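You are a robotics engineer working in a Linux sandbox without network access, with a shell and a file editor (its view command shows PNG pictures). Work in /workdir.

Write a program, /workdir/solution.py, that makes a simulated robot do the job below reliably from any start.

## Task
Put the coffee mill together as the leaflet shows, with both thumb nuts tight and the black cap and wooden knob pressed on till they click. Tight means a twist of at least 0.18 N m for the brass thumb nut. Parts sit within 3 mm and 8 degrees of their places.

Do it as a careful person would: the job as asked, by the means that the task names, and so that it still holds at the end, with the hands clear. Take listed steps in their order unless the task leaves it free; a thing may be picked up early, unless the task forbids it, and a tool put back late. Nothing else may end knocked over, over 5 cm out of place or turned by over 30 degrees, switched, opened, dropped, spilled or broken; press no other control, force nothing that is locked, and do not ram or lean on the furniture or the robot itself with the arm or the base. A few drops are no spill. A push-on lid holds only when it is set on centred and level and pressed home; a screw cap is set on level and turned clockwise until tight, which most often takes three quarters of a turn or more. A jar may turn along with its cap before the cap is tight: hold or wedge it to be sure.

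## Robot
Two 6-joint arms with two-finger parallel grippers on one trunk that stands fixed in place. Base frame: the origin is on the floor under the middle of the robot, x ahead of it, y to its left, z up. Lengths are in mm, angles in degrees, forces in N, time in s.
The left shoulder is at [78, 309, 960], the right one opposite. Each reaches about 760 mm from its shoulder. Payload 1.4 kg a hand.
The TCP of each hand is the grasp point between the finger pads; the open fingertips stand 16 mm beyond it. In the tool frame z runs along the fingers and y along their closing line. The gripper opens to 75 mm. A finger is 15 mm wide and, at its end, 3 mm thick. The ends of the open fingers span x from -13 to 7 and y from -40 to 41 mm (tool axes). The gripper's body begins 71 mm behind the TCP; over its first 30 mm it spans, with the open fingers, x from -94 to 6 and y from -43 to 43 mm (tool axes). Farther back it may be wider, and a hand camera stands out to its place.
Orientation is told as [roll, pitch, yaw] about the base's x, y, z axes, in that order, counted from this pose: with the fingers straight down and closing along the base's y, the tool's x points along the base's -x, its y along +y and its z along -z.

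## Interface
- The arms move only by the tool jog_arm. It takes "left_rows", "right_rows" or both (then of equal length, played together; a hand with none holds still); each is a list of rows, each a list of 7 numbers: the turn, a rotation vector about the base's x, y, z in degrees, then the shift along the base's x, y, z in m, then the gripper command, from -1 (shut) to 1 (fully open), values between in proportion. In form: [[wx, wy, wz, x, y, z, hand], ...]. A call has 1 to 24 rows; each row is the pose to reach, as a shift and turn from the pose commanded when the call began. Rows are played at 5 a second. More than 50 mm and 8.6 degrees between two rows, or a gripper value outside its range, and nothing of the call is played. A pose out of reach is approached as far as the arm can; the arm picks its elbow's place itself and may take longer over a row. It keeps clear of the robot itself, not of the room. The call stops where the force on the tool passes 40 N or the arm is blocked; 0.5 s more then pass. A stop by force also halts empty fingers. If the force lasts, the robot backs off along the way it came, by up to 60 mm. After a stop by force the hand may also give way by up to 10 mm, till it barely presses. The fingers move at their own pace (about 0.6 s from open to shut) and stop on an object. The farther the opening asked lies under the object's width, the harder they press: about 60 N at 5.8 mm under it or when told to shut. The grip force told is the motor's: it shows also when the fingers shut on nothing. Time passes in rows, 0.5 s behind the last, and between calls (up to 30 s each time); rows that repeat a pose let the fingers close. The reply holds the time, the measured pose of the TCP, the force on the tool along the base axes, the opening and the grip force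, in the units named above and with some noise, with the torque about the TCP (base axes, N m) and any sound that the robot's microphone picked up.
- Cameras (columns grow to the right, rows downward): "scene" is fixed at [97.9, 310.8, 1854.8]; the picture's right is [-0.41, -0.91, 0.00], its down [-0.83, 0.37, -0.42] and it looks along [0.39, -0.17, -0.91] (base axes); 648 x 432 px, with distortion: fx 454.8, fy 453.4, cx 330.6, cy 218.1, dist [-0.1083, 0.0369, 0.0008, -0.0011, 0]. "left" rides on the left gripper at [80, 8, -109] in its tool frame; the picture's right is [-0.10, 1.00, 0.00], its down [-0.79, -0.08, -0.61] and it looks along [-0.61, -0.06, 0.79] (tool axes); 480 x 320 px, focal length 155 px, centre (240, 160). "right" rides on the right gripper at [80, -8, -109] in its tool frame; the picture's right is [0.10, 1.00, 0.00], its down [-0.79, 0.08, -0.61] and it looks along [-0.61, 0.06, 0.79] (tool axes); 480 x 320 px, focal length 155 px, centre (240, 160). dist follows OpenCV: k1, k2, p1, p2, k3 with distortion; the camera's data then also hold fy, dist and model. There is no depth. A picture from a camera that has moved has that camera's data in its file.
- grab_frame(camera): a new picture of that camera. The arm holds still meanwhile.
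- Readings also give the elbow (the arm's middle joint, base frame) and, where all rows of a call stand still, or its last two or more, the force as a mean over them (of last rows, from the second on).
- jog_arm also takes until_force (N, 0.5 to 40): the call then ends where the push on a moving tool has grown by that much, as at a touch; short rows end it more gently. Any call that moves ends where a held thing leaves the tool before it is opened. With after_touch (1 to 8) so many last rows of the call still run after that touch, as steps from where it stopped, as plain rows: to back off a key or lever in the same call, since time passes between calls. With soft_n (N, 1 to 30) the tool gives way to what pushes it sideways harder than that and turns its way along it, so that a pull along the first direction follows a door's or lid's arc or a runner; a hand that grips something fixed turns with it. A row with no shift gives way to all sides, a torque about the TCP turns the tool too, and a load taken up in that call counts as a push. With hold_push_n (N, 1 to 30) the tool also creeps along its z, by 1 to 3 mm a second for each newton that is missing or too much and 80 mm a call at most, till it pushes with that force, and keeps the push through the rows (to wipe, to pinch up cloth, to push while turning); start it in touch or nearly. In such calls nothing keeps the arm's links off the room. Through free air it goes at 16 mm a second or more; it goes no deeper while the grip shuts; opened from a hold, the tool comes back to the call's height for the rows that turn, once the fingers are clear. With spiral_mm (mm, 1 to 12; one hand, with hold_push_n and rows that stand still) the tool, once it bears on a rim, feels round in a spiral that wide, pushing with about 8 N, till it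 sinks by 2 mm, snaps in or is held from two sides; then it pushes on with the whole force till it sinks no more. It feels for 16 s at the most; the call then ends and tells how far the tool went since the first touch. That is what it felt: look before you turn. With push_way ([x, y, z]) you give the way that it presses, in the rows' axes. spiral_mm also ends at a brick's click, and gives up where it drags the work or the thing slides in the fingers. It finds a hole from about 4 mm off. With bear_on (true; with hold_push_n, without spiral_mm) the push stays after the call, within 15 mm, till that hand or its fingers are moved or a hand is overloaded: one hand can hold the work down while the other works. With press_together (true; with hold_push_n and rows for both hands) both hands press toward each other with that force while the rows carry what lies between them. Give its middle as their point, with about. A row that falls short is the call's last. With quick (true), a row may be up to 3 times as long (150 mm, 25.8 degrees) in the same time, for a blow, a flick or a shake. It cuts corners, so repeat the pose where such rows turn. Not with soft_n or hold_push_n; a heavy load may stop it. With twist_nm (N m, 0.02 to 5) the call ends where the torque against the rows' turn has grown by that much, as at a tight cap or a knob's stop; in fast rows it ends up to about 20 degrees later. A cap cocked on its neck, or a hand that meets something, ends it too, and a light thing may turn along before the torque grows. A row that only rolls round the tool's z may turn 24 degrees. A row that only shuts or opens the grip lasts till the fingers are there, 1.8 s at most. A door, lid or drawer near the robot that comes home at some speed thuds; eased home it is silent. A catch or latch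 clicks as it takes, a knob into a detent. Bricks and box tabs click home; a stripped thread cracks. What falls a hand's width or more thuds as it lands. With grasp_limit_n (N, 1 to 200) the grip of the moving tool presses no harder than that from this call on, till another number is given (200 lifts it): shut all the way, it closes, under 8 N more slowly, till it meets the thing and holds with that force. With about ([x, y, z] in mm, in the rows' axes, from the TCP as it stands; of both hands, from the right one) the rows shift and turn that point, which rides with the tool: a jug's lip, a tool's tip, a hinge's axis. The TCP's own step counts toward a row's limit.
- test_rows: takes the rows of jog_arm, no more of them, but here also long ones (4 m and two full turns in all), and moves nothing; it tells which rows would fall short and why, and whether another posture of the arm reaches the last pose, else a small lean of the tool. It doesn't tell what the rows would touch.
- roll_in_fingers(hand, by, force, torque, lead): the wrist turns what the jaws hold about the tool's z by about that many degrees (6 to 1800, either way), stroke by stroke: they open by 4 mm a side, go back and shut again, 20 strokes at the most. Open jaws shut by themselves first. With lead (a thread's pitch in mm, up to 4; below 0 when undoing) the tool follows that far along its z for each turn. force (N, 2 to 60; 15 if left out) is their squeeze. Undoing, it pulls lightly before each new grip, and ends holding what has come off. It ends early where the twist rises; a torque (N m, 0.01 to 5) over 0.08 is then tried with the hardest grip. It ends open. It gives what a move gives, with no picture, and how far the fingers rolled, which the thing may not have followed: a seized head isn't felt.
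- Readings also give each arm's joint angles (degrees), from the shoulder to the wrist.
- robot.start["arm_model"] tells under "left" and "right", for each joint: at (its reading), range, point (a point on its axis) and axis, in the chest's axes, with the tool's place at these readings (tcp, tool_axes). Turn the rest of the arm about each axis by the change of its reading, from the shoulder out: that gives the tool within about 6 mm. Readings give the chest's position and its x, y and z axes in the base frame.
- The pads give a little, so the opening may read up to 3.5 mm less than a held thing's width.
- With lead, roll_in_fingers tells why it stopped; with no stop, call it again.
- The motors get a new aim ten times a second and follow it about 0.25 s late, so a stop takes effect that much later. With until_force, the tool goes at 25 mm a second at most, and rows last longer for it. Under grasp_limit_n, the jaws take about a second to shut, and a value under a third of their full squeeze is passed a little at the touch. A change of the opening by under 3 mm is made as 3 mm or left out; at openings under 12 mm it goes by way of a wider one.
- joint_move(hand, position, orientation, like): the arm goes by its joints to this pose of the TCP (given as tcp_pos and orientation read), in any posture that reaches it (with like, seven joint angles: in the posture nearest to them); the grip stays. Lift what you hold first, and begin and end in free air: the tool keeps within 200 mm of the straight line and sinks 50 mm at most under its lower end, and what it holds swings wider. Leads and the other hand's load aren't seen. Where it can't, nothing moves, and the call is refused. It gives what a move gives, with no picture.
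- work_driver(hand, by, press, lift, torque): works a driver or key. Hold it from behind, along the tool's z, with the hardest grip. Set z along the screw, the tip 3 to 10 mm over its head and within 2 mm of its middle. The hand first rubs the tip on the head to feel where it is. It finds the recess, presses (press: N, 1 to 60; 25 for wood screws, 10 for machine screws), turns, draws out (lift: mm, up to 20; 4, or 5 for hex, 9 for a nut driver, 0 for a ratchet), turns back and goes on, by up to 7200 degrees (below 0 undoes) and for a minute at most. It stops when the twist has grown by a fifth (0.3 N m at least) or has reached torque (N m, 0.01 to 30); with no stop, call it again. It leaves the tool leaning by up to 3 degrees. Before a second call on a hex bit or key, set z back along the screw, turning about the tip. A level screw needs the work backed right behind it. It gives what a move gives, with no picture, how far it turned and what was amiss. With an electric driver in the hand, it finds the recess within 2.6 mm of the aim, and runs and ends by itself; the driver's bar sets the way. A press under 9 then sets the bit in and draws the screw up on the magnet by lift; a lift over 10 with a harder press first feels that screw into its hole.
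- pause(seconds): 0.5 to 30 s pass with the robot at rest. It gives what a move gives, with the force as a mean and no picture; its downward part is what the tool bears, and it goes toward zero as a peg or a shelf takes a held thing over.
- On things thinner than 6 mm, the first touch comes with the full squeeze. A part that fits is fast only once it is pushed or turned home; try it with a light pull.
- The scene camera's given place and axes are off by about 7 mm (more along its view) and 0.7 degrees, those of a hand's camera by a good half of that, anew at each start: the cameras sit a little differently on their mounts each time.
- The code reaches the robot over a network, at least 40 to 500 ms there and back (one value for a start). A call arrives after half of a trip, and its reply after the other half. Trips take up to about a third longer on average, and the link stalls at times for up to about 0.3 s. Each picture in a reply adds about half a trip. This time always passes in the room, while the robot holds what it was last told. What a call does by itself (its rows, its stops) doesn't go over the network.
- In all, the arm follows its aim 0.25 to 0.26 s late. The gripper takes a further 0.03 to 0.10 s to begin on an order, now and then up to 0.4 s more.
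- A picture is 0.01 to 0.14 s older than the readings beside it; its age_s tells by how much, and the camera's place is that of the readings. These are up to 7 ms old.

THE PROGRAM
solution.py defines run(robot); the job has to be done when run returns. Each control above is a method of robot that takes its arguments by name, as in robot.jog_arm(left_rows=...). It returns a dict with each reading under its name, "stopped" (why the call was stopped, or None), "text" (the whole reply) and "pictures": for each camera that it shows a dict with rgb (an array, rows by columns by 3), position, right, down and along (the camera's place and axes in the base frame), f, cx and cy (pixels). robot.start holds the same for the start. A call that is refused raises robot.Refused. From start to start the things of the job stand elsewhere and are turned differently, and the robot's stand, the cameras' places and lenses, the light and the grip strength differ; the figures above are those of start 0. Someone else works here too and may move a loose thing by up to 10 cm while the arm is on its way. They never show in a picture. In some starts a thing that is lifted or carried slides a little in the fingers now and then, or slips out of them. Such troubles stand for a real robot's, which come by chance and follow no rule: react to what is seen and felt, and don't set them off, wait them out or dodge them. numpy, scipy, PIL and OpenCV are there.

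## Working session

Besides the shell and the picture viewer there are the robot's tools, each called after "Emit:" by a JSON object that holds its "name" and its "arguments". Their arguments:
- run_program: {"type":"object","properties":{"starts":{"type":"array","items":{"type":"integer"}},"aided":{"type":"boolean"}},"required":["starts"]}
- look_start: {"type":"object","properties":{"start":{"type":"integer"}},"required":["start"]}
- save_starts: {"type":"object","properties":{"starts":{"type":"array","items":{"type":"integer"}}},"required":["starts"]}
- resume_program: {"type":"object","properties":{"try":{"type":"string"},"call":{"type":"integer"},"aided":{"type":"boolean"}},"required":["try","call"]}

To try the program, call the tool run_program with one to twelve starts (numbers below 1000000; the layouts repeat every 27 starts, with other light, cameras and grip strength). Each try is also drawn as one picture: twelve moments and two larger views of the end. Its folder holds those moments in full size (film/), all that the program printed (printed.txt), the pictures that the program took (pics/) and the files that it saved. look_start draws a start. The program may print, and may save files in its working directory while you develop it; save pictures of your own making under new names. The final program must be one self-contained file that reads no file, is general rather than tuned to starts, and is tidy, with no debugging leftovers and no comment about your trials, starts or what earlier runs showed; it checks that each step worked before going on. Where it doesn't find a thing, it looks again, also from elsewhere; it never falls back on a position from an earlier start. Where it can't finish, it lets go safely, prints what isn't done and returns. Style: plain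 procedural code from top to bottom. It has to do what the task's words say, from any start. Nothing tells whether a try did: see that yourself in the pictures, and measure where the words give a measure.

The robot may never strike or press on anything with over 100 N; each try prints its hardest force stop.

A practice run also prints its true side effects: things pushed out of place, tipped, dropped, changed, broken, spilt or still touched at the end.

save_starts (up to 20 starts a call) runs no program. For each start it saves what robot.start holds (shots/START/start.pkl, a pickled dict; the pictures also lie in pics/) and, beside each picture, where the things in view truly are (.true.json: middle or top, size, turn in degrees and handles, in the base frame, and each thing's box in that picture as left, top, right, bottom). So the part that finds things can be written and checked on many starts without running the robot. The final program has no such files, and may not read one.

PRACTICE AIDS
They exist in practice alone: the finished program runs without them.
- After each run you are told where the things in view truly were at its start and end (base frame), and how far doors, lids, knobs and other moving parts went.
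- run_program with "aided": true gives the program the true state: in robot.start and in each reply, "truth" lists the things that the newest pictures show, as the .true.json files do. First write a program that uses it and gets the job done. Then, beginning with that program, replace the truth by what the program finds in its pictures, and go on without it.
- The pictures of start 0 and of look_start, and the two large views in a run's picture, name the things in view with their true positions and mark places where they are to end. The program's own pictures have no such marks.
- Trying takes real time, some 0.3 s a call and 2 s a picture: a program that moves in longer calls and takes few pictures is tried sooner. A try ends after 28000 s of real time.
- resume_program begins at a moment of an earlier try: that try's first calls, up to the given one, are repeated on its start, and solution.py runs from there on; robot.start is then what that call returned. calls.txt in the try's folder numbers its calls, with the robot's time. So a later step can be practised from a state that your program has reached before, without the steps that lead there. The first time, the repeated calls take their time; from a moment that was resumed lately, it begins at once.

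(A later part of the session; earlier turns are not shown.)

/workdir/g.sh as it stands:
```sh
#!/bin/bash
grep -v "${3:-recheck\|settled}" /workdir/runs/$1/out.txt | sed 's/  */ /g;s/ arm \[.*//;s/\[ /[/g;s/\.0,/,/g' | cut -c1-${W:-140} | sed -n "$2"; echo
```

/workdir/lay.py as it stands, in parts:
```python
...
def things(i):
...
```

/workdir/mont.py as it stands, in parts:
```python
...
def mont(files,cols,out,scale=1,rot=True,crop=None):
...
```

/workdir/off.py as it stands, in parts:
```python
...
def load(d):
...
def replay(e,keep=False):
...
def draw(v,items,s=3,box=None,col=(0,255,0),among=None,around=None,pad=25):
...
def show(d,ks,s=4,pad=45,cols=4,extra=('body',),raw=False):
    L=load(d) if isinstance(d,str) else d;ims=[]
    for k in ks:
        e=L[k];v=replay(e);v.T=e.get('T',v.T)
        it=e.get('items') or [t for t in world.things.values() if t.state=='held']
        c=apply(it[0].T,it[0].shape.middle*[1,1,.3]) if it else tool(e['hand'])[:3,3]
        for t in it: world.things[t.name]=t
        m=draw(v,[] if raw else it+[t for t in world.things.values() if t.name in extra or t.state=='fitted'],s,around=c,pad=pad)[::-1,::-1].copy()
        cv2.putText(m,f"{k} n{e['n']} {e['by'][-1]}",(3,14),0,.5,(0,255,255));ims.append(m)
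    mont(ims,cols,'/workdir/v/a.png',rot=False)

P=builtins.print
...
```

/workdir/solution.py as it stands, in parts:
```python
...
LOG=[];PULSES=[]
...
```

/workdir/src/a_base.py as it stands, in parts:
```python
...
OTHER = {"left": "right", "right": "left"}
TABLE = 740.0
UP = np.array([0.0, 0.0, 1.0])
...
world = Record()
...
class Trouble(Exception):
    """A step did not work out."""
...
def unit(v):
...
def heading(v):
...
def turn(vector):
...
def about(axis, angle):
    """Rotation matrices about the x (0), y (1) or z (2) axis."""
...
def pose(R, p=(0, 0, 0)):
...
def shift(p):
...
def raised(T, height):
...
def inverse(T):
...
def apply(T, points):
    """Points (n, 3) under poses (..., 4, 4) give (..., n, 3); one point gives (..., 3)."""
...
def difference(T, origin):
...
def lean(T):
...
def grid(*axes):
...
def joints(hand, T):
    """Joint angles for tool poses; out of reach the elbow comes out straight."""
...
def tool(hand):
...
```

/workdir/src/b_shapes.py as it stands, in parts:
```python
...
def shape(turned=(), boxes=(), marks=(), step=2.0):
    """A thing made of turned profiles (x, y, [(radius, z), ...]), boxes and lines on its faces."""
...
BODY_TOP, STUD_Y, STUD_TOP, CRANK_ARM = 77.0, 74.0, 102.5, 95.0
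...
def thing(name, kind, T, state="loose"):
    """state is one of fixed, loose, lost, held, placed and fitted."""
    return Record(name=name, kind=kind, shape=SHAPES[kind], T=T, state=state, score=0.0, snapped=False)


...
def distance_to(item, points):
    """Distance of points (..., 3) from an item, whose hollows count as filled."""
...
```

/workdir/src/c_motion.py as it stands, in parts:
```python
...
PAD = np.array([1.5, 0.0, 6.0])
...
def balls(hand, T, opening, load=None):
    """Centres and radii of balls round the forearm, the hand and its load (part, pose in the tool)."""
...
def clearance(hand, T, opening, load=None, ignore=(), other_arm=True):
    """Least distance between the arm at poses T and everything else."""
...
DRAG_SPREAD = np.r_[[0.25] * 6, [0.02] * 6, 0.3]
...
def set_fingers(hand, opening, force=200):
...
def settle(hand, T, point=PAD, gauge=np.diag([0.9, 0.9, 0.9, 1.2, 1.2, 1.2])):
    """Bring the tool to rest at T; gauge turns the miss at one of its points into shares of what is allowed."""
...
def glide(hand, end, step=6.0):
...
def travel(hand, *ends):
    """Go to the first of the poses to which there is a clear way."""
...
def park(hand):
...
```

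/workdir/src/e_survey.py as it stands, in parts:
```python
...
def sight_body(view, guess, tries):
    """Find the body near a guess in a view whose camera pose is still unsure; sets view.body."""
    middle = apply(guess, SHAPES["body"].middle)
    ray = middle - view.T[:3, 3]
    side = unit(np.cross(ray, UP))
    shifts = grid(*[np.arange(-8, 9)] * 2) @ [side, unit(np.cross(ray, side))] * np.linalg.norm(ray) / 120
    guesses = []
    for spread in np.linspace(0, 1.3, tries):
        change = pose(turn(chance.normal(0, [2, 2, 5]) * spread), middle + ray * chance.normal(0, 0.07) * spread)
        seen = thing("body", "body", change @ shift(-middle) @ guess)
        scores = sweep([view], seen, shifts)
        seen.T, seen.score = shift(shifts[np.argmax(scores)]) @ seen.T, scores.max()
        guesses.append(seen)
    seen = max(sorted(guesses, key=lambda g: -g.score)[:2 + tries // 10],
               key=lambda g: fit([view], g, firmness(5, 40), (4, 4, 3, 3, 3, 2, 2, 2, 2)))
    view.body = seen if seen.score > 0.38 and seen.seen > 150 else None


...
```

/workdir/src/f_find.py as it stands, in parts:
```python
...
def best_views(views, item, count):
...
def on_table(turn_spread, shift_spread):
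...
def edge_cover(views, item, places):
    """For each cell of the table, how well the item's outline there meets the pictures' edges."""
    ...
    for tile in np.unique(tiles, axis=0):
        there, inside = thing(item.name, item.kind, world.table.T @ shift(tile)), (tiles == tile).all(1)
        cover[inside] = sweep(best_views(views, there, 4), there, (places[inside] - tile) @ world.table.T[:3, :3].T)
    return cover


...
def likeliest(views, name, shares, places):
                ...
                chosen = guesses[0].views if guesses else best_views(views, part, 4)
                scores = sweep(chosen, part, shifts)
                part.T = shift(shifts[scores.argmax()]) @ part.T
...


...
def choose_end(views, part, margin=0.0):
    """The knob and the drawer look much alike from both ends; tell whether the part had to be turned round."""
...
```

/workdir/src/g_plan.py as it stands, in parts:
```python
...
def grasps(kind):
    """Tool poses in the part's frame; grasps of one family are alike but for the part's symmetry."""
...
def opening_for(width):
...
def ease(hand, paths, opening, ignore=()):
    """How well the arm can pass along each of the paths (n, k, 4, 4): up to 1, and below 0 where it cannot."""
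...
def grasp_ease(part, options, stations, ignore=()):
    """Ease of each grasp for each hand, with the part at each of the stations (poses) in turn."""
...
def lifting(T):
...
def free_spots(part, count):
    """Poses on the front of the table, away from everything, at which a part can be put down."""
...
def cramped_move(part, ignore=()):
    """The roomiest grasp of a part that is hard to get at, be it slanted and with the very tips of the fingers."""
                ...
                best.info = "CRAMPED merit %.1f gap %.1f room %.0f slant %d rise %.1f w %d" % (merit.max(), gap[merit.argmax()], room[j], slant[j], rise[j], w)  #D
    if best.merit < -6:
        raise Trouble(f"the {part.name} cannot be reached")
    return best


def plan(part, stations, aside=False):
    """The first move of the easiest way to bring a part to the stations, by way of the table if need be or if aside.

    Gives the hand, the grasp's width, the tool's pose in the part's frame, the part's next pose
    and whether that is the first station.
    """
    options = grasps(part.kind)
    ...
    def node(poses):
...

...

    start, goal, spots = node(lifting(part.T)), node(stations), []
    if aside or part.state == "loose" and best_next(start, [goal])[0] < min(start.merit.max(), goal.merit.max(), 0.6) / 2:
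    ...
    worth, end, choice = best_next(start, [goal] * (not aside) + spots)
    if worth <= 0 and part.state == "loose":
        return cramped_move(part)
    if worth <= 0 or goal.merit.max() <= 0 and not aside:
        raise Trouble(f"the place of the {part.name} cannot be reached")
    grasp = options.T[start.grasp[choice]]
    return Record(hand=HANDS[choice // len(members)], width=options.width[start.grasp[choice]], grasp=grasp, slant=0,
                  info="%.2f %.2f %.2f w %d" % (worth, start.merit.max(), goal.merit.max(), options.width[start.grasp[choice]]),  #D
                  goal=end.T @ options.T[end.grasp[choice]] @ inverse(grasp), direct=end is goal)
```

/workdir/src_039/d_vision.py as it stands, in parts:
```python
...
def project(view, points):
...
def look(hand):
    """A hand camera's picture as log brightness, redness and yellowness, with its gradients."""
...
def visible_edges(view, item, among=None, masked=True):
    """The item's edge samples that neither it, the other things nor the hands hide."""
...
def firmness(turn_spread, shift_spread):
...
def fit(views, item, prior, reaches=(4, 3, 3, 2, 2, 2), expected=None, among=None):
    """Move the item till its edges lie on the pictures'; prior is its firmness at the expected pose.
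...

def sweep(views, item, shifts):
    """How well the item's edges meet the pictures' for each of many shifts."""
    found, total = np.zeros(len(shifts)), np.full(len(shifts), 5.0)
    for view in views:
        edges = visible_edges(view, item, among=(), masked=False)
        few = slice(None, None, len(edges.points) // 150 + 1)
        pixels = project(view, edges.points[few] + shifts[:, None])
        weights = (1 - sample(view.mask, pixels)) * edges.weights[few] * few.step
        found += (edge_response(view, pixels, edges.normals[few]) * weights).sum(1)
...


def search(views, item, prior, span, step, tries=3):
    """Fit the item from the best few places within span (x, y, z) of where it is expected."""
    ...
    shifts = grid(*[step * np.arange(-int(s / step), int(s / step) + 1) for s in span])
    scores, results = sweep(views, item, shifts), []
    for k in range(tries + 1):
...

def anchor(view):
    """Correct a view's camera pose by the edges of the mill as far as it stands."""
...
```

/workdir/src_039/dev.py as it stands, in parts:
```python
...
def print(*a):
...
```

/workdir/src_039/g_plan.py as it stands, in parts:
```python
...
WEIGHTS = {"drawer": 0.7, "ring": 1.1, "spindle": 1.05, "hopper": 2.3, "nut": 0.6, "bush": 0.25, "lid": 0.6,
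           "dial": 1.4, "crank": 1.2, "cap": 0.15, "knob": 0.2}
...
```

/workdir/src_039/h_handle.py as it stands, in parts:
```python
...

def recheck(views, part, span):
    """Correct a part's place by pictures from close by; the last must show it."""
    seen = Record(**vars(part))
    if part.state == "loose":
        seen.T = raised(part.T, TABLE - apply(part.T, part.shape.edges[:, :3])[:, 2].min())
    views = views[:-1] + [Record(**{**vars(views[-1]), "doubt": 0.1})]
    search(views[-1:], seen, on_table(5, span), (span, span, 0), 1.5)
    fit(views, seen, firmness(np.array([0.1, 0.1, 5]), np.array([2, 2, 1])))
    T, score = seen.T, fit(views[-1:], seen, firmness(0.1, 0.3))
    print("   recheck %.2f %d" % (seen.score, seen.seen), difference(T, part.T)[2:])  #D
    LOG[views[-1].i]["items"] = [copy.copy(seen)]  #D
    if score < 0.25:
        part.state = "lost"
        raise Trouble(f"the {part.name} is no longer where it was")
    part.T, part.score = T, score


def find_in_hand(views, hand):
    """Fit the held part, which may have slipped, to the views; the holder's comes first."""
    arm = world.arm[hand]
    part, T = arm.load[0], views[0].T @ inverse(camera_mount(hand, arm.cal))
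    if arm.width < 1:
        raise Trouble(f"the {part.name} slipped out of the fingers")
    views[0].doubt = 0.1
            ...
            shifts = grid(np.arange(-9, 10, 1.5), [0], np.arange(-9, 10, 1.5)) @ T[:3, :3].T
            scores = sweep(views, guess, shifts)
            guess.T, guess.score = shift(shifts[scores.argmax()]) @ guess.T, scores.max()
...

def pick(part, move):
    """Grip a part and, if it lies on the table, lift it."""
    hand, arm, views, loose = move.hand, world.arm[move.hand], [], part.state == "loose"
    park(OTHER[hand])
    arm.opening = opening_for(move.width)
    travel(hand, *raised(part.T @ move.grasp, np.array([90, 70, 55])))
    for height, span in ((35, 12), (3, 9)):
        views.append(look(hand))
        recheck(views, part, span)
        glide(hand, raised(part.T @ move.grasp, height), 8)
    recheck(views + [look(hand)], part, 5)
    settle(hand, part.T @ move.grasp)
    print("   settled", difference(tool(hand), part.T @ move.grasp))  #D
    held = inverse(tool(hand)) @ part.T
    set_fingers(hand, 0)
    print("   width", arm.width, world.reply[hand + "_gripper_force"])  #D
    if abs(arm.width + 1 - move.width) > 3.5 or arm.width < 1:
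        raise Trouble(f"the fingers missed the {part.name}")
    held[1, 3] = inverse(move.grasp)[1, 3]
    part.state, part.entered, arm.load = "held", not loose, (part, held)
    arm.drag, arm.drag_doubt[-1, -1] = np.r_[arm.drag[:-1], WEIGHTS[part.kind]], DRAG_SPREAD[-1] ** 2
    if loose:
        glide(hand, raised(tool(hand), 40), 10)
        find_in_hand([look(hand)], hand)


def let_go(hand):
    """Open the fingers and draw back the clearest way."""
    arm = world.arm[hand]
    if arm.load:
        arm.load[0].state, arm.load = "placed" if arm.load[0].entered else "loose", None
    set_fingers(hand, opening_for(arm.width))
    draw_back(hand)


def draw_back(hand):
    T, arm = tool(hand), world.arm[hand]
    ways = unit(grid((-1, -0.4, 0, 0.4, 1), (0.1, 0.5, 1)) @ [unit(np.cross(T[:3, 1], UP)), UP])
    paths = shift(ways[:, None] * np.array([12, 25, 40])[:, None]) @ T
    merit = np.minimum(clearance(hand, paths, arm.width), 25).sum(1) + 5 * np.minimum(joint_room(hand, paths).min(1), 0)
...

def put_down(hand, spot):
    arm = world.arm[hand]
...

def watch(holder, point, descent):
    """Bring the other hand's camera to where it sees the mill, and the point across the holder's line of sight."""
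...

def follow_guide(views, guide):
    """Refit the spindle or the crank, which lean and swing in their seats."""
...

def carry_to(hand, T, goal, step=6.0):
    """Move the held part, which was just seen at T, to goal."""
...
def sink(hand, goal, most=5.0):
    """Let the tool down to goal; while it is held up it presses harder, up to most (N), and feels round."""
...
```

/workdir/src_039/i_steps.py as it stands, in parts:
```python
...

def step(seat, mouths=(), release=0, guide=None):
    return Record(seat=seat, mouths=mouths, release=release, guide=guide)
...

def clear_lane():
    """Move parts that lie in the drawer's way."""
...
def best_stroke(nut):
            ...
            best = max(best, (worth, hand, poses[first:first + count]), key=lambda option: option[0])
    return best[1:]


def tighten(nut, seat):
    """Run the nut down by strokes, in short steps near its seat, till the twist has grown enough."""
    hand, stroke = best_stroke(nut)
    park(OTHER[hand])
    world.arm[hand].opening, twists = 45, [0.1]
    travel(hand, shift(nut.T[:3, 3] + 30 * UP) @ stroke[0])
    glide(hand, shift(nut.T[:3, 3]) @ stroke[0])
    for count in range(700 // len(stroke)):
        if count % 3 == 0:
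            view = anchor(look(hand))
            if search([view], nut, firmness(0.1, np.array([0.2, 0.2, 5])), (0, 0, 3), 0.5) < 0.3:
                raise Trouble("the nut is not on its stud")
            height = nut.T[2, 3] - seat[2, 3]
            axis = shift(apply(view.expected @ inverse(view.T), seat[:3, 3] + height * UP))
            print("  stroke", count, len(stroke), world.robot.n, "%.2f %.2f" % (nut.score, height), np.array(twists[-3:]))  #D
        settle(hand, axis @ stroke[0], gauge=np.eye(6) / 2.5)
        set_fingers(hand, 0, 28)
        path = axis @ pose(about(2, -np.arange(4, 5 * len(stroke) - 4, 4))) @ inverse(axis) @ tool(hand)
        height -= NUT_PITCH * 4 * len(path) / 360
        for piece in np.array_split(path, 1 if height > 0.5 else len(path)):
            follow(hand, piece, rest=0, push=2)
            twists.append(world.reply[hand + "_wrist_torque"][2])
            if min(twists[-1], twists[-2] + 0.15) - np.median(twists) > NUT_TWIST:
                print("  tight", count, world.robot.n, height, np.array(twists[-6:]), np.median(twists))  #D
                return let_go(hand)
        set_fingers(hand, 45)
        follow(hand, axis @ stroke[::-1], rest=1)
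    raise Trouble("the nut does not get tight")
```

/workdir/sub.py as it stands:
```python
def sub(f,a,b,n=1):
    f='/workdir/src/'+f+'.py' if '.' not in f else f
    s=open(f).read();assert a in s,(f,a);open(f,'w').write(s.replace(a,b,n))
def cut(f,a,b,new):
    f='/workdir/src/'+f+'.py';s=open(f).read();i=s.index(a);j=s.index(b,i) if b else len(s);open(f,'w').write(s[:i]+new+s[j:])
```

```bash
cd /workdir && cat > e1.py <<'EOF'
from sub import *
# ---- pick / put down
cut('h_handle','def recheck','def find_in_hand','''def recheck(views, part, span):
    """Correct a part's place by pictures from close by, unless it is hidden in the last."""
    if visible_edges(views[-1], part).weights.sum() < 15:
        print("   recheck hidden")  #D
        return
    seen = Record(**vars(part))
    if part.state == "loose":
        seen.T = raised(part.T, TABLE - apply(part.T, part.shape.edges[:, :3])[:, 2].min())
    views = views[:-1] + [Record(**{**vars(views[-1]), "doubt": 0.1})]
    search(views[-1:], seen, on_table(5, span), (span, span, 0), 1.5)
    fit(views, seen, firmness(np.array([0.1, 0.1, 5]), np.array([2, 2, 1])))
    T, score = seen.T, fit(views[-1:], seen, firmness(0.1, 0.3))
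    print("   recheck %.2f %d" % (seen.score, seen.seen), difference(T, part.T)[2:])  #D
    LOG[views[-1].i]["items"] = [copy.copy(seen)]  #D
    if score < 0.25:
        part.state = "lost"
        raise Trouble(f"the {part.name} is no longer where it was")
    part.T, part.score = T, score
    if part.state == "loose" and len(views) == 2 and choose_end(views, part, 0.12):
        raise Trouble(f"the {part.name} lies the other way round")


''')
cut('h_handle','def pick','def let_go','''def pick(part, move):
    """Grip a part and, if it lies on the table, lift it."""
    hand, arm, views, loose = move.hand, world.arm[move.hand], [], part.state == "loose"
    park(OTHER[hand])
    arm.opening, goal = opening_for(move.width), part.T @ move.grasp
    way = unit(UP - goal[2, 1] * goal[:3, 1])
    cramped = clearance(hand, goal, arm.opening, ignore=[part.name]) < 9
    travel(hand, *raised(shift(20 * way) @ goal, np.array([70, 50, 35])))
    for span, stop in ((12, 20 * way + 15 * UP), (9, 3 * way), (5, 0 * way)):
        view = anchor(look(hand)) if move.goal is None else look(hand)
        views.append(view)
        recheck(views, part, span)
        place = view.expected @ inverse(view.T) @ part.T
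        if stop.any():
            glide(hand, shift(stop) @ place @ move.grasp, 4 if cramped else 8)
        if cramped or not stop.any():
            settle(hand, shift(stop) @ place @ move.grasp)
    print("   settled", difference(tool(hand), place @ move.grasp))  #D
    held, planned = pose(about(0, move.slant), PAD) @ shift(-PAD) @ [inverse(tool(hand)) @ place, inverse(move.grasp)]
    set_fingers(hand, 0)
    print("   width", arm.width, world.reply[hand + "_gripper_force"])  #D
    if abs(arm.width - move.width) > 4.5 + abs(move.slant) / 6 or arm.width < 1:
        part.state = "lost" if move.goal is None else part.state
        raise Trouble(f"the fingers missed the {part.name}")
    held[1, 3] = planned[1, 3]
    part.state, part.entered, arm.load = "held", not loose, (part, held)
    arm.drag, arm.drag_doubt[-1, -1] = np.r_[arm.drag[:-1], WEIGHTS[part.kind]], DRAG_SPREAD[-1] ** 2
    if loose:
        world.heard = ""
        glide(hand, raised(tool(hand), 40), 5 if cramped else 10)
        if move.goal is not None:
            find_in_hand([look(hand)], hand)


''')
sub('h_handle','''    ways = unit(grid((-1, -0.4, 0, 0.4, 1), (0.1, 0.5, 1)) @ [unit(np.cross(T[:3, 1], UP)), UP])
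''','''    ways = about(1, np.arange(90, 271, 15))[:, :, 2] @ T[:3, :3].T
''')
cut('h_handle','def put_down','def watch','''def put_down(hand, spot=None):
    """Put the held part down at a spot, or at the free one that the arm reaches best."""
    arm = world.arm[hand]
    part = arm.load[0]
    if spot is None:
        spots = free_spots(part, 400)
        merit = ease(hand, lifting(spots[:, None]) @ inverse(arm.load[1]), opening_for(arm.width))
        spot = spots[np.argmax(merit - np.linalg.norm(spots[:, :3, 3] - part.T[:3, 3], axis=1) / 3000)]
    travel(hand, *raised(spot, np.array([25, 50])) @ inverse(arm.load[1]))
    find_in_hand([look(hand)], hand)
    glide(hand, raised(spot, 12) @ inverse(arm.load[1]))
    glide(hand, raised(spot, -2) @ inverse(arm.load[1]), 3)
    sink(hand, raised(spot, 1) @ inverse(arm.load[1]), 2)
    print("   down", difference(part.T, spot))  #D
    if part.T[2, 3] > spot[2, 3] + 8:
        raise Trouble(f"the {part.name} does not get down to the table")
    part.T = pose(spot[:3, :3], [*part.T[:2, 3], spot[2, 3]])
    let_go(hand)


def move_away(part, waiting=()):
    """Put a part on a free spot of the table."""
    make_room(part, waiting)
    move = plan(part, aside=True)
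    print(" away", part.name, move.hand, move.info)  #D
    pick(part, move)
    put_down(move.hand, move.goal)


def make_room(part, waiting=()):
    for other in in_the_way(part):
        if other.name not in waiting:
            move_away(other, (*waiting, part.name))


def fetch(part):
    """Get a part into a hand that can bring it to its seat."""
    for _ in range(5):
        make_room(part)
        move = plan(part)
        print(" plan", part.name, move.hand, move.direct, move.info, joints(move.hand, part.T @ move.grasp).round())  #D
        pick(part, move)
        if move.direct:
            return move.hand, move.goal
        put_down(move.hand, move.goal)
    raise Trouble(f"the {part.name} cannot be gripped the right way round")


''')
# ---- steps table moves before the planner
s=open('src/i_steps.py').read()
i=s.index('def step(');j=s.index('def clear_lane')
open('src/i_steps.py','w').write(s[:i]+s[j:])
open('src/b_shapes.py','a').write('''# ---------------------------------------------------------------- the leaflet

def step(seat, mouths=(), release=0, guide=None, guided=0):
    return Record(seat=seat, mouths=mouths, release=release, guide=guide, guided=guided)


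# In the leaflet's order: the seat (x, y, z, yaw) on the body; the heights above it at which the part meets a mouth
# or a shoulder, each with the play there; the height at which the fingers let go; the loose pin that it goes onto;
# and the height down to which it has to follow that pin.
STEPS = {
    "drawer": step((-4.5, 0, 10, 0)),
    "ring": step((0, 0, 60, 0), [(17.5, 0.35)], 11),
    "spindle": step((0, 0, 60, 0), [(14.5, 0.4)]),
    "hopper": step((0, 0, 78, 90), [(114, 3), (25.5, 0.4)]),
    "left nut": step((0, STUD_Y, 83, 0), [(20, 0.35)], 6),
    "right nut": step((0, -STUD_Y, 83, 0), [(20, 0.35)], 6),
    "bush": step((0, 0, 103, 0), [(89, 0.8), (75, 0.6), (37, 0.5), (12, 0.4)], 10, "spindle", 33),
    "lid": step((0, 0, 118.5, 0), [(73.5, 1), (21, 0.7)], 0, "spindle", 17),
    "dial": step((0, 0, 141.6, 0), [(50.5, 0.5), (37, 0.4)], 0, "spindle", 33),
    "crank": step((0, 0, 159.7, -90), [(32.5, 0.5), (19, 0.4)], 0, "spindle", 15),
    "cap": step((0, 0, 178.7, 0), [(13.5, 0.4)], 0, "spindle", 9),
    "knob": step((0, -CRANK_ARM, 164.7, 0), [(24.5, 0.4)], 4, "crank"),
}


def on_body(x, y, z, yaw=0):
    return world.things["body"].T @ pose(about(2, yaw), [x, y, z])


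def seat_of(name):
    return on_body(*STEPS[name].seat)


def stations(name):
    """The poses through which a held part is brought to its seat, the last first."""
    if name == "drawer":
        return np.array([on_body(x, 0, z) for x, z in ((-32, 11), (-65, 11), (-100, 11), (-100, 45))])
    return raised(seat_of(name), np.linspace(STEPS[name].release, STEPS[name].mouths[0][0] + 22, 4))


''')
sub('b_shapes',', score=0.0, snapped=False)',', score=0.0)')
sub('g_plan','''    if best.merit < -6:
        raise Trouble(f"the {part.name} cannot be reached")
    return best


def plan(part, stations, aside=False):
    """The first move of the easiest way to bring a part to the stations, by way of the table if need be or if aside.

    Gives the hand, the grasp's width, the tool's pose in the part's frame, the part's next pose
    and whether that is the first station.
''','''    return best


def pick_ease(part):
    return grasp_ease(part, grasps(part.kind), lifting(part.T)).max()


def in_the_way(part):
    """The loose parts that keep the hands from a part."""
    if part.state != "loose" or pick_ease(part) > 0:
        return []
    others = [item for item in world.things.values() if item.state == "loose" and item is not part]
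    move = cramped_move(part, [item.name for item in others])
    if cramped_move(part).merit >= min(move.merit - 1.5, 4):
        return []
    centres, radii = balls(move.hand, part.T @ move.grasp, opening_for(move.width))
    return [item for item in others if (distance_to(item, centres) - radii).min() < 6]


def shut_in_later(part):
    """Whether a part will be hard to get at once those before it are on the mill."""
    now, earlier = world.things, list(STEPS)[:list(STEPS).index(part.name)]
    world.things = {**now, **{name: thing(name, now[name].kind, seat_of(name), "fitted") for name in earlier}}
    later, world.things = pick_ease(part), now
    return later < 0.15


def plan(part, aside=False):
    """The first move of the easiest way to bring a part to its seat, by way of the table if need be or if aside.

    Gives the hand, the grasp's width and slant, the tool's pose in the part's frame, the part's next pose
    (None out of a cramped place, from where any spot will do) and whether that is at the seat.
''')
sub('g_plan','node(stations), []','node(stations(part.name)), []')
sub('g_plan','''    if worth <= 0 and part.state == "loose":
        return cramped_move(part)
    if worth <= 0 or goal.merit.max() <= 0 and not aside:
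        raise Trouble(f"the place of the {part.name} cannot be reached")
''','''    if worth <= 0 and part.state == "loose" and (move := cramped_move(part)).merit > -7:
        return move
    if worth <= 0 or goal.merit.max() <= 0 and not aside:
        raise Trouble(f"the {part.name} or its place cannot be reached")
''')
EOF
python e1.py; tail -5 src/b_shapes.py | head -3; grep -n "the leaflet" -B4 src/b_shapes.py | head; ./g.sh 039_start15 '/plan cap/,/cap:/p' | head -40; ./g.sh 039_start17 '/plan lid/,/lid:/p' | head -50
```

```text
    if name == "drawer":
        return np.array([on_body(x, 0, z) for x, z in ((-32, 11), (-65, 11), (-100, 11), (-100, 45))])
    return raised(seat_of(name), np.linspace(STEPS[name].release, STEPS[name].mouths[0][0] + 22, 4))
141-    distance[near] = np.min([np.linalg.norm(np.maximum(b, 0), axis=1) + np.minimum(b.max(1), 0) for b in beyond], 0)
142-    return distance
143-
144-
145:# ---------------------------------------------------------------- the leaflet
--
147-def step(seat, mouths=(), release=0, guide=None, guided=0):
148-    return Record(seat=seat, mouths=mouths, release=release, guide=guide, guided=guided)
149-
150-
 plan cap left True 0.94 0.99 0.991488241361029 [15.63 21.86 135.33 2.83 0.74 2. ] [-11.74 32. 72.36 55.66 -0.97 -2.67]
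 width 24.8 58.5
 in hand 0.66 0.66 25 [0.05 -0.7 0.03 -0.73 -0.18 0.36]
 watch [70.75 -17.56 17.78 261.12 34.2 17.87]
 in hand 0.63 0.63 45 [0.13 -0.89 -0.05 0.24 0.07 -0.87]
 in hand guide 0.22 44 [0.72 2.06 -0.02 0.39 0.63 0.11]
 lower 1005 [-0.67 -1.11 -0. -7.5 -3.47 16.18] 0.15
 in hand 0.65 0.65 43 [0.09 0.34 -0.03 0.02 0. 0.17]
 in hand guide 0.18 44 [0.57 2.39 0.06 0.41 0.65 0.18]
 lower 1008 [-0.32 -0.03 0. 0.43 1.26 12.28] -0.05
 in hand 0.58 0.58 38 [0.19 -0.46 -0.02 -0.31 -0.07 0.16]
 in hand guide 0.22 37 [0.96 2.21 -0.06 0.4 0.62 0.18]
 lower 1011 [-0.39 -0.13 -0. 0.75 0.86 -1.45] -0.01
 aim 1011 [0.21 -0.71 0. -0.47 -0.92 -0.05] 2.3
 in hand 0.60 0.60 38 [0.03 -0.26 0.01 0.14 -0.03 -0.24]
 in hand guide 0.23 37 [0.61 2.32 0.08 0.4 0.65 0.2 ]
 aim 1016 [0.71 -0.65 0.01 0.61 0.23 -0.32] 1.6
 in hand 0.61 0.61 37 [0.04 -0.04 0.01 -0.05 -0.02 0.01]
 in hand guide 0.23 37 [0.83 2.27 0.05 0.4 0.63 0.17]
 aim 1019 [0.61 -0.5 0.01 0.08 -0.18 -0.33] 0.5
 sink 1021 0 [-0.37 -0.01 0.08 0.66 0.5 4.43]
 sink 1022 0 [-0.37 -0.26 0.05 0.9 0.67 3.93]
 sink 1023 1 [-0.32 -0.56 0.13 2.48 0.76 3.48]
 sink 1024 2 [-0.31 -0.56 0.07 2.41 0.43 3.48]
 sink 1025 3 [-0.35 -0.68 0.14 2.85 0.53 3.25]
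 sink 1026 4 [-0.08 -0.4 -0.01 0.79 -0.42 2.71]
 sink 1027 5 [-0.97 -0.66 -0.18 2.33 -2.95 2.48]
 in hand 0.55 0.55 35 [0.16 0.46 -0.03 0.38 0. -0.34]
 in hand guide 0.27 24 [1.01 1.93 -0.04 0.38 0.61 0.12]
 enter 1029 [-1.07 -0.76 0. 2.59 -2.12 -0.75] [([511, 207, 942.0], 150, 1, 192.0)]
 aim 1029 [0.89 -0.06 0.01 -2.18 2.04 7.25] 6.6
 in hand 0.54 0.54 38 [0.11 0.03 -0.02 0.01 -0. -0.05]
 in hand guide 0.25 37 [0.88 2.22 -0.01 0.4 0.61 0.18]
 aim 1032 [0.31 -0.47 0. 1.29 1.09 0.5 ] 3.2
 in hand 0.58 0.58 37 [0.05 -0.07 -0.01 -0.12 -0.01 0.11]
 in hand guide 0.26 37 [0.78 2.34 0.06 0.41 0.62 0.19]
 aim 1038 [0.13 -0.2 0. 0.55 0.14 0.26] 1.3
 in hand 0.61 0.61 38 [-0. -0.08 0.02 -0.08 -0.02 0.02]
 in hand guide 0.29 37 [0.86 2.07 -0.06 0.39 0.62 0.17]
 aim 1041 [0. 0.17 -0. -0.53 0. 0. ] 1.3
 plan lid left True 0.93 0.99 0.9884851161810901 [4.22 19.51 139.35 -6.82 -1.6 -3.02] [-17.86 39.27 74.54 38.27 -2.2 -4.14]
 width 28.4 54.3
 in hand 0.58 0.58 143 [0.52 -0.24 -0.27 0.36 -0.41 0.59]
 watch [72.89 -26.2 27.41 225.54 36.79 23.24]
 in hand 0.58 0.58 258 [-0.15 0.22 0.15 -0.03 -0.02 0.39]
 in hand guide 0.15 130 [2.5 6.93 -0.41 0.81 -1.23 3.16]
 lower 822 [-0.06 -0.74 -0. -17.59 3.01 8.09] 0.60
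 in hand 0.51 0.51 208 [-0.01 -0.49 0.01 -0.7 -0.05 1.02]
 in hand guide 0.17 149 [2.34 7.27 -0.05 0.68 -1.21 3.15]
 lower 825 [-0.16 -0.91 0. 6.66 2.62 12.47] 0.42
 in hand 0.59 0.59 235 [-0.25 0.41 0.14 0.64 0.03 -1. ]
 in hand guide 0.15 123 [2.76 6.69 -0.81 0.76 -1.21 3.14]
 lower 828 [0.27 0.42 -0. 1.49 -3.3 1.78] 0.59
 aim 828 [-0.5 -1.15 -0. -1.24 3.22 -3.28] 3.2
 in hand 0.59 0.59 239 [0.01 -0.22 0.04 0.01 -0.03 -0.04]
 in hand guide 0.18 112 [2.81 6.83 -0.81 0.77 -1.21 3.14]
 aim 832 [-1.46 -1.32 -0.01 -1.34 -0.33 2.32] 1.5
 in hand 0.57 0.57 240 [0.07 -0.05 0.03 0.04 -0.02 -0.02]
 in hand guide 0.17 117 [2.71 6.97 -0.72 0.72 -1.2 3.11]
 aim 836 [-0.78 -1.05 -0. 0.9 0.07 -1.45] 1.0
 in hand 0.55 0.55 251 [0.06 -0.23 -0. -0.09 0.01 0.03]
 in hand guide 0.21 84 [2.93 6.96 -0.83 0.72 -1.2 3.13]
 enter 839 [1.07 1.77 0. 1.21 -0.69 -6.32] [([549, 139, 939.0], 21, 3, 184.0)]
 lower 839 [1.07 1.77 0. 1.21 -0.69 38.18] 0.59
 in hand 0.57 0.57 266 [0.02 1.82 -0. 0.55 0.04 -0.61]
 in hand guide 0.19 88 [2.55 6.65 -0.73 0.78 -1.24 3.25]
 lower 842 [-0.18 -1.75 0. -0.01 -0.07 36.99] 0.61
 in hand 0.27 0.53 265 [0.22 8.05 -0.15 2.15 -0.08 -1.78]
 in hand guide 0.22 96 [2.59 6.69 -0.94 0.75 -1.15 3.29]
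 lower 845 [1.93 4.36 -0. 6.13 -3.15 35.73] 0.49
 in hand 0.40 0.57 273 [-0.08 3.66 -0. 0.83 -0.03 -0.84]
 in hand guide 0.22 102 [2.99 6.94 -0.96 0.89 -1.29 3.13]
 lower 848 [1.26 2.73 -0. -0.62 -1.31 35.98] 0.24
 in hand 0.59 0.59 269 [0.03 -0.07 -0.04 -0.05 0.06 -0.03]
 in hand guide 0.27 111 [2.76 6.73 -0.68 0.59 -1.14 3.09]
 lower 851 [-0.46 -0.64 -0. 1.06 -1.58 37.2 ] 0.15
 in hand 0.19 0.54 253 [-0.14 8.7 0.12 2.16 -0.15 -2.56]
 in hand guide 0.29 112 [2.43 6.48 -0.66 0.56 -1.11 3.2 ]
 lower 854 [1.67 4.22 0. 10.22 -4.28 35.97] 0.09
 in hand 0.53 0.53 256 [0.05 0.15 -0.07 -0.23 0.06 0.28]
 in hand guide 0.25 111 [2.95 6.43 -1.07 0.73 -1.21 3. ]
 lower 857 [-0.12 -1.09 0. 3.8 -2.29 37.63] -0.05
 in hand 0.54 0.54 256 [0.03 0. -0.05 0.08 0.01 -0.18]
 in hand guide 0.25 112 [3.11 6.68 -0.68 0.86 -1.14 3. ]
 lower 860 [-0.23 -1.25 -0. 4.15 -2.31 37.82] -0.05
 in hand 0.54 0.54 255 [-0.02 0.04 0.01 -0.02 0.01 0.01]
 in hand guide 0.25 111 [3.09 6.76 -0.87 0.75 -1.12 2.96]
 lower 863 [-0.21 -1.23 -0. 4.2 -2.33 37.84] -0.05
 in hand 0.53 0.53 256 [-0.01 0.03 0. 0.05 0. -0.08]
 in hand guide 0.25 112 [3.02 6.74 -0.65 0.81 -1.26 3.02]
```

```bash
cd /workdir && cat > e2.py <<'EOF'
from sub import *
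sub('d_vision','''def sweep(views, item, shifts):
    """How well the item's edges meet the pictures' for each of many shifts."""
    found, total = np.zeros(len(shifts)), np.full(len(shifts), 5.0)
    for view in views:
        edges = visible_edges(view, item, among=(), masked=False)
        few = slice(None, None, len(edges.points) // 150 + 1)
        pixels = project(view, edges.points[few] + shifts[:, None])
''','''def sweep(views, item, moves, among=()):
    """How well the item's edges meet the pictures' after each of many moves."""
    found, total = np.zeros(len(moves)), np.full(len(moves), 5.0)
    for view in views:
        edges = visible_edges(view, item, among, masked=False)
        few = slice(None, None, len(edges.points) // 150 + 1)
        pixels = project(view, apply(moves, edges.points[few]))
''')
sub('d_vision','sweep(views, item, shifts), []','sweep(views, item, shift(shifts)), []')
sub('d_vision','sweep([view], seen, shifts)','sweep([view], seen, shift(shifts))') if 'sweep([view], seen, shifts)' in open('src/d_vision.py').read() else sub('e_survey','sweep([view], seen, shifts)','sweep([view], seen, shift(shifts))')
sub('f_find','''        cover[inside] = sweep(best_views(views, there, 4), there, (places[inside] - tile) @ world.table.T[:3, :3].T)
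''','''        moves = world.table.T @ shift(places[inside]) @ inverse(there.T)
        cover[inside] = sweep(best_views(views, there, 4), there, moves)
''')
sub('f_find','sweep(chosen, part, shifts)','sweep(chosen, part, shift(shifts))')
sub('h_handle','sweep(views, guess, shifts)','sweep(views, guess, shift(shifts))')
cut('h_handle','def follow_guide','def carry_to','''def follow_stack(views):
    """Refit the spindle and what rides on it, which lean and swing in their seats."""
    stack = [item for item in map(world.things.get, ("spindle", "dial", "cap", "crank")) if item.state == "fitted"]
    spindle, leader, pivot = stack[0], stack[-1], apply(seat_of("spindle"), [0, 0, 35])

    def leaning(vector):
        return pose(turn(vector), pivot) @ shift(-pivot)

    yaws = heading(leader.T[:3, 0]) + (np.arange(-45, 46, 3) if leader.kind == "crank" else np.zeros(1))
    upright = pose(about(2, yaws), seat_of(leader.name)[:3, 3])
    poses = (leaning(grid(*[np.arange(-6, 6.1)] * 2, [0]))[:, None] @ upright).reshape(-1, 4, 4)
    likeliest_poses = poses[np.argsort(-sweep(views, leader, poses @ inverse(leader.T), None))[:3]]
    best = max((thing(leader.name, leader.kind, T) for T in likeliest_poses),
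               key=lambda guess: fit(views, guess, firmness(np.array([1.5, 1.5, 3]), np.array([1, 1, 0.5]))))
    print("   in hand guide %.2f %d" % (best.score, best.seen), difference(best.T, seat_of(leader.name)))  #D
    if best.score > 0.25:
        leader.T, leader.score = best.T, best.score
    if leader is not spindle:
        leant = leaning(np.degrees(np.cross(UP, unit(apply(leader.T, [0, 0, 9]) - pivot))))
        for item in stack[:-1]:
            item.T = leant @ seat_of(item.name)
        fit(views, spindle, firmness(0.2, 0.1))


def measure(hand, watched=True):
    """Find where the held part is; while it follows a loose pin, as if that pin were at home."""
    views, part = [anchor(look(h)) for h in (hand, OTHER[hand])[:1 + watched]], world.arm[hand].load[0]
    T, step = find_in_hand(views, hand), STEPS[part.name]
    if step.guide:
        follow_stack(views)
    if not step.guide or T[2, 3] < seat_of(part.name)[2, 3] + step.guided:
        return T
    offset = apply(seat_of(step.guide) @ inverse(world.things[step.guide].T), T[:3, 3]) - T[:3, 3]
    return shift(np.clip(offset, -4, 4) if part.entered and step.guide == "spindle" else offset) @ T


''')
EOF
python e2.py
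cat > t1.py <<'EOF'
from off import *
import off
def tr(e,key):
    return [t for t in e['truth'] or [] if key in t['name']]
for run in sys.argv[1:]:
    L=load(run);last=None;rows={}
    ks=[k for k,e in enumerate(L[:-1]) if 'measure' in e['by'] and e['w']['arm'][e['hand']].load and STEPS[e['w']['arm'][e['hand']].load[0].name].guide]
    for k in ks[::3]:
        e=L[k];name=e['w']['arm'][e['hand']].load[0].name
        v2=replay(L[k+1]);v2.T=L[k+1].get('T',v2.T);v1=replay(e);v1.T=e.get('T',v1.T);v1.doubt=.1;v2.doubt=.15
        if 'items' not in e: continue
        world.things[name].T=e['items'][0].T
        old=L[k+2]['w']['things']['spindle'].T if k+2<len(L) else None
        t=time.time();follow_stack([v1,v2]);t=time.time()-t
        sp=world.things['spindle'];B=inverse(world.things['body'].T)
        ts=tr(e,'spindle') or tr(L[k+1],'spindle');tb=tr(e,'body') or tr(L[k+1],'body')
        lead=[t for t in map(world.things.get,('spindle','dial','crank')) if t.state=='fitted'][-1]
        P(run[-2:],k,name,'%.2f %.2f'%(lead.score,sp.score),'tip',apply(B@sp.T,[0,0,130])[:2].round(1),'old',old is not None and apply(B@old,[0,0,130])[:2].round(1),'mid',apply(B@sp.T,[0,0,65])[:2].round(1),'%.1f'%lean(sp.T),ts and tb and (np.array(ts[0]['centre'][:2])-tb[0]['centre'][:2],ts[0]['tilt']),'%.2fs'%t)
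EOF
python t1.py 039_start15 039_start12 2>&1 | grep -v "in hand" | sed 's/  */ /g;s/array//' | awk 'NR%2==0'; python t1.py 039_start17 2>&1 | grep -v "in hand" | sed 's/  */ /g;s/array//' | awk 'NR%2==0' | head -14
```

```text
15 184 bush 0.63 0.63 tip [9.5 2.6] old [1.1 0.3] mid [3.1 0.9] 5.8 [] 0.05s
15 196 bush 0.48 0.48 tip [1.8 0. ] old [1.6 0. ] mid [0.7 0. ] 1.0 [] 0.04s
15 208 bush 0.51 0.51 tip [ 8.5 -0.9] old [ 1.8 -2.4] mid [ 2.6 -0.5] 5.3 [] 0.05s
15 232 lid 0.49 0.49 tip [-3. 2.6] old [ 0.8 -0.6] mid [-1.3 0.7] 2.3 [] 0.05s
15 244 lid 0.57 0.57 tip [-2.5 0.8] old [-2.2 0.6] mid [-1.1 0.6] 1.3 [] 0.05s
15 263 dial 0.54 0.54 tip [-3.5 1.5] old [-3.3 0.9] mid [-1.2 0.4] 2.3 [] 0.05s
15 275 dial 0.69 0.69 tip [-4.6 1.1] old [-5. 1.3] mid [-1.8 0.5] 2.5 [] 0.04s
15 299 crank 0.64 0.66 tip [-3.2 0.6] old [-3.1 0.4] mid [-1. 0.2] 2.0 [] 0.08s
15 327 crank 0.64 0.55 tip [-3.1 0.7] old [1.1 0.2] mid [-1. 0.1] 1.9 [] 0.06s
15 363 crank 0.65 0.40 tip [-2.4 0.3] old [ 4.3 -0.4] mid [-0.8 0. ] 1.5 [] 0.06s
15 382 cap 0.64 0.42 tip [-2.6 0.2] old [ 5.4 -0.4] mid [-0.8 0. ] 1.6 [] 0.19s
15 394 cap 0.66 0.48 tip [-2.4 -0.2] old [ 5.4 -0.4] mid [-0.7 -0. ] 1.5 [] 0.20s
15 406 cap 0.65 0.47 tip [-2.9 0.1] old [ 5.4 -0.4] mid [-0.8 0. ] 1.8 [] 0.20s
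15 418 cap 0.56 0.47 tip [-2.3 -0.7] old [ 5.4 -0.4] mid [-0.7 -0.3] 1.5 [] 0.20s
12 180 bush 0.54 0.54 tip [-0.4 -0.3] old [-0.5 -0.2] mid [-0.2 -0.1] 0.3 [] 0.05s
12 192 bush 0.58 0.58 tip [4.1 4. ] old [-0.1 -0.1] mid [1.5 1.3] 3.3 [] 0.05s
12 216 lid 0.54 0.54 tip [-2.1 0.5] old [-1.8 0.3] mid [-0.3 -0. ] 1.7 [] 0.06s
12 228 lid 0.54 0.54 tip [0.4 0.9] old [-0.7 0.1] mid [0.2 0.2] 0.7 [] 0.05s
12 240 lid 0.81 0.81 tip [10. 7.3] old [6. 4.6] mid [3.1 2.5] 7.4 [] 0.04s
12 259 dial 0.61 0.61 tip [-0.5 0.4] old [7.6 6.6] mid [-0.4 -0.1] 0.5 [] 0.05s
12 271 dial 0.62 0.62 tip [2.7 4.3] old [5.8 6.7] mid [0.7 1.7] 3.0 [] 0.04s
12 283 dial 0.69 0.69 tip [ 4.8 -1.3] old [3.2 1.3] mid [ 1.9 -0.7] 2.6 [] 0.04s
12 302 crank 0.64 0.55 tip [1.8 1.2] old [1.5 1. ] mid [0.5 0.3] 1.4 [] 0.07s
12 321 cap 0.56 0.54 tip [1.6 0.6] old [1.5 0.5] mid [0.5 0.2] 1.0 [] 0.22s
12 333 cap 0.60 0.00 tip [1.9 0.4] old [2. 0.5] mid [0.6 0.1] 1.2 [] 0.17s
12 352 knob 0.46 0.00 tip [ 0.6 -2. ] old [2. 0.5] mid [ 0.2 -0.6] 1.3 [] 0.17s
17 202 bush 0.54 0.54 tip [ 1.3 -0.4] old [ 1. -0.4] mid [ 0.3 -0.1] 0.9 [] 0.05s
17 214 bush 0.48 0.48 tip [ 6.6 -1.5] old [ 4. -0.7] mid [ 2.3 -0.4] 3.9 [] 0.04s
17 226 bush 0.42 0.42 tip [8. 0.5] old [10.5 -1.3] mid [3.2 0. ] 4.3 [] 0.05s
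17 238 bush 0.39 0.39 tip [ 7.7 -0.9] old [13.3 -3.3] mid [ 2.9 -0.3] 4.3 [] 0.04s
17 250 bush 0.40 0.40 tip [ 9.3 -0.2] old [17. -3.7] mid [ 3.9 -0.4] 4.8 [] 0.05s
17 262 bush 0.38 0.38 tip [11.2 -1.1] old [17.7 -3.9] mid [ 4.1 -0.6] 6.3 [] 0.05s
17 274 bush 0.39 0.39 tip [10.5 -0.9] old [17.7 -4. ] mid [ 3.4 -0.4] 6.2 [] 0.05s
17 286 bush 0.39 0.39 tip [ 8.7 -0.8] old [17.7 -4.4] mid [ 3.3 -0.5] 4.8 [] 0.04s
17 308 lid 0.46 0.46 tip [-0.1 -0.1] old [17.6 -4.3] mid [-0.2 0.1] 0.2 [] 0.06s
17 320 lid 0.54 0.54 tip [ 1.3 -0.2] old [17.6 -4.3] mid [ 0.2 -0. ] 1.0 [] 0.05s
17 332 lid 0.51 0.51 tip [-0.2 -0.2] old [17.6 -4.3] mid [-0.1 -0.1] 0.1 [] 0.05s
17 344 lid 0.47 0.47 tip [2.1 2.8] old [17.6 -4.3] mid [1.1 1.8] 1.2 [] 0.05s
```

```bash
cd /workdir && cat > t2.py <<'EOF'
from off import *
ims=[]
for a in sys.argv[1:]:
    run,k=a.split(':');k=int(k);L=load(run)
    e=L[k];name=e['w']['arm'][e['hand']].load[0].name
    v2=replay(L[k+1]);v2.T=L[k+1].get('T',v2.T);v1=replay(e);v1.T=e.get('T',v1.T);v1.doubt=.1;v2.doubt=.15
    world.things[name].T=e['items'][0].T
    sp=world.things['spindle'];o=copy.copy(sp);fit([v1,v2],o,firmness(1.5,1))
    follow_stack([v1,v2]);P(sp.score,sp.seen,o.score,o.seen,[ (fit([v],copy.copy(x),firmness(.01,.01)).round(2),visible_edges(v,x).weights.sum().round()) for x in (sp,o) for v in (v1,v2)])
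    for v in (v1,v2):
        for it in ([],[sp,o]): ims.append(draw(v,it,5,around=apply(sp.T,[0,0,95]),pad=36)[::-1,::-1].copy())
mont(ims,4,'/workdir/v/a.png',rot=False)
EOF
python t2.py 039_start15:184 039_start12:192 039_start12:240 | grep -v "in hand"
```

```text
0.6328105416514093 223.8109429519526 0.6078937263770503 85.20114189329747 [(np.float64(0.0), np.float64(0.0)), (np.float64(0.63), np.float64(85.0)), (np.float64(0.0), np.float64(0.0)), (np.float64(0.61), np.float64(85.0))]
0.5794778006621735 199.67421648784295 0.5993882137886802 61.45046937820055 [(np.float64(0.65), np.float64(49.0)), (np.float64(0.34), np.float64(18.0)), (np.float64(0.62), np.float64(50.0)), (np.float64(0.4), np.float64(12.0))]
0.8145273450969283 199.67421648784295 0.7881582415685761 49.56213530656289 [(np.float64(0.81), np.float64(46.0)), (np.float64(0.0), np.float64(0.0)), (np.float64(0.79), np.float64(49.0)), (np.float64(0.0), np.float64(0.0))]
```

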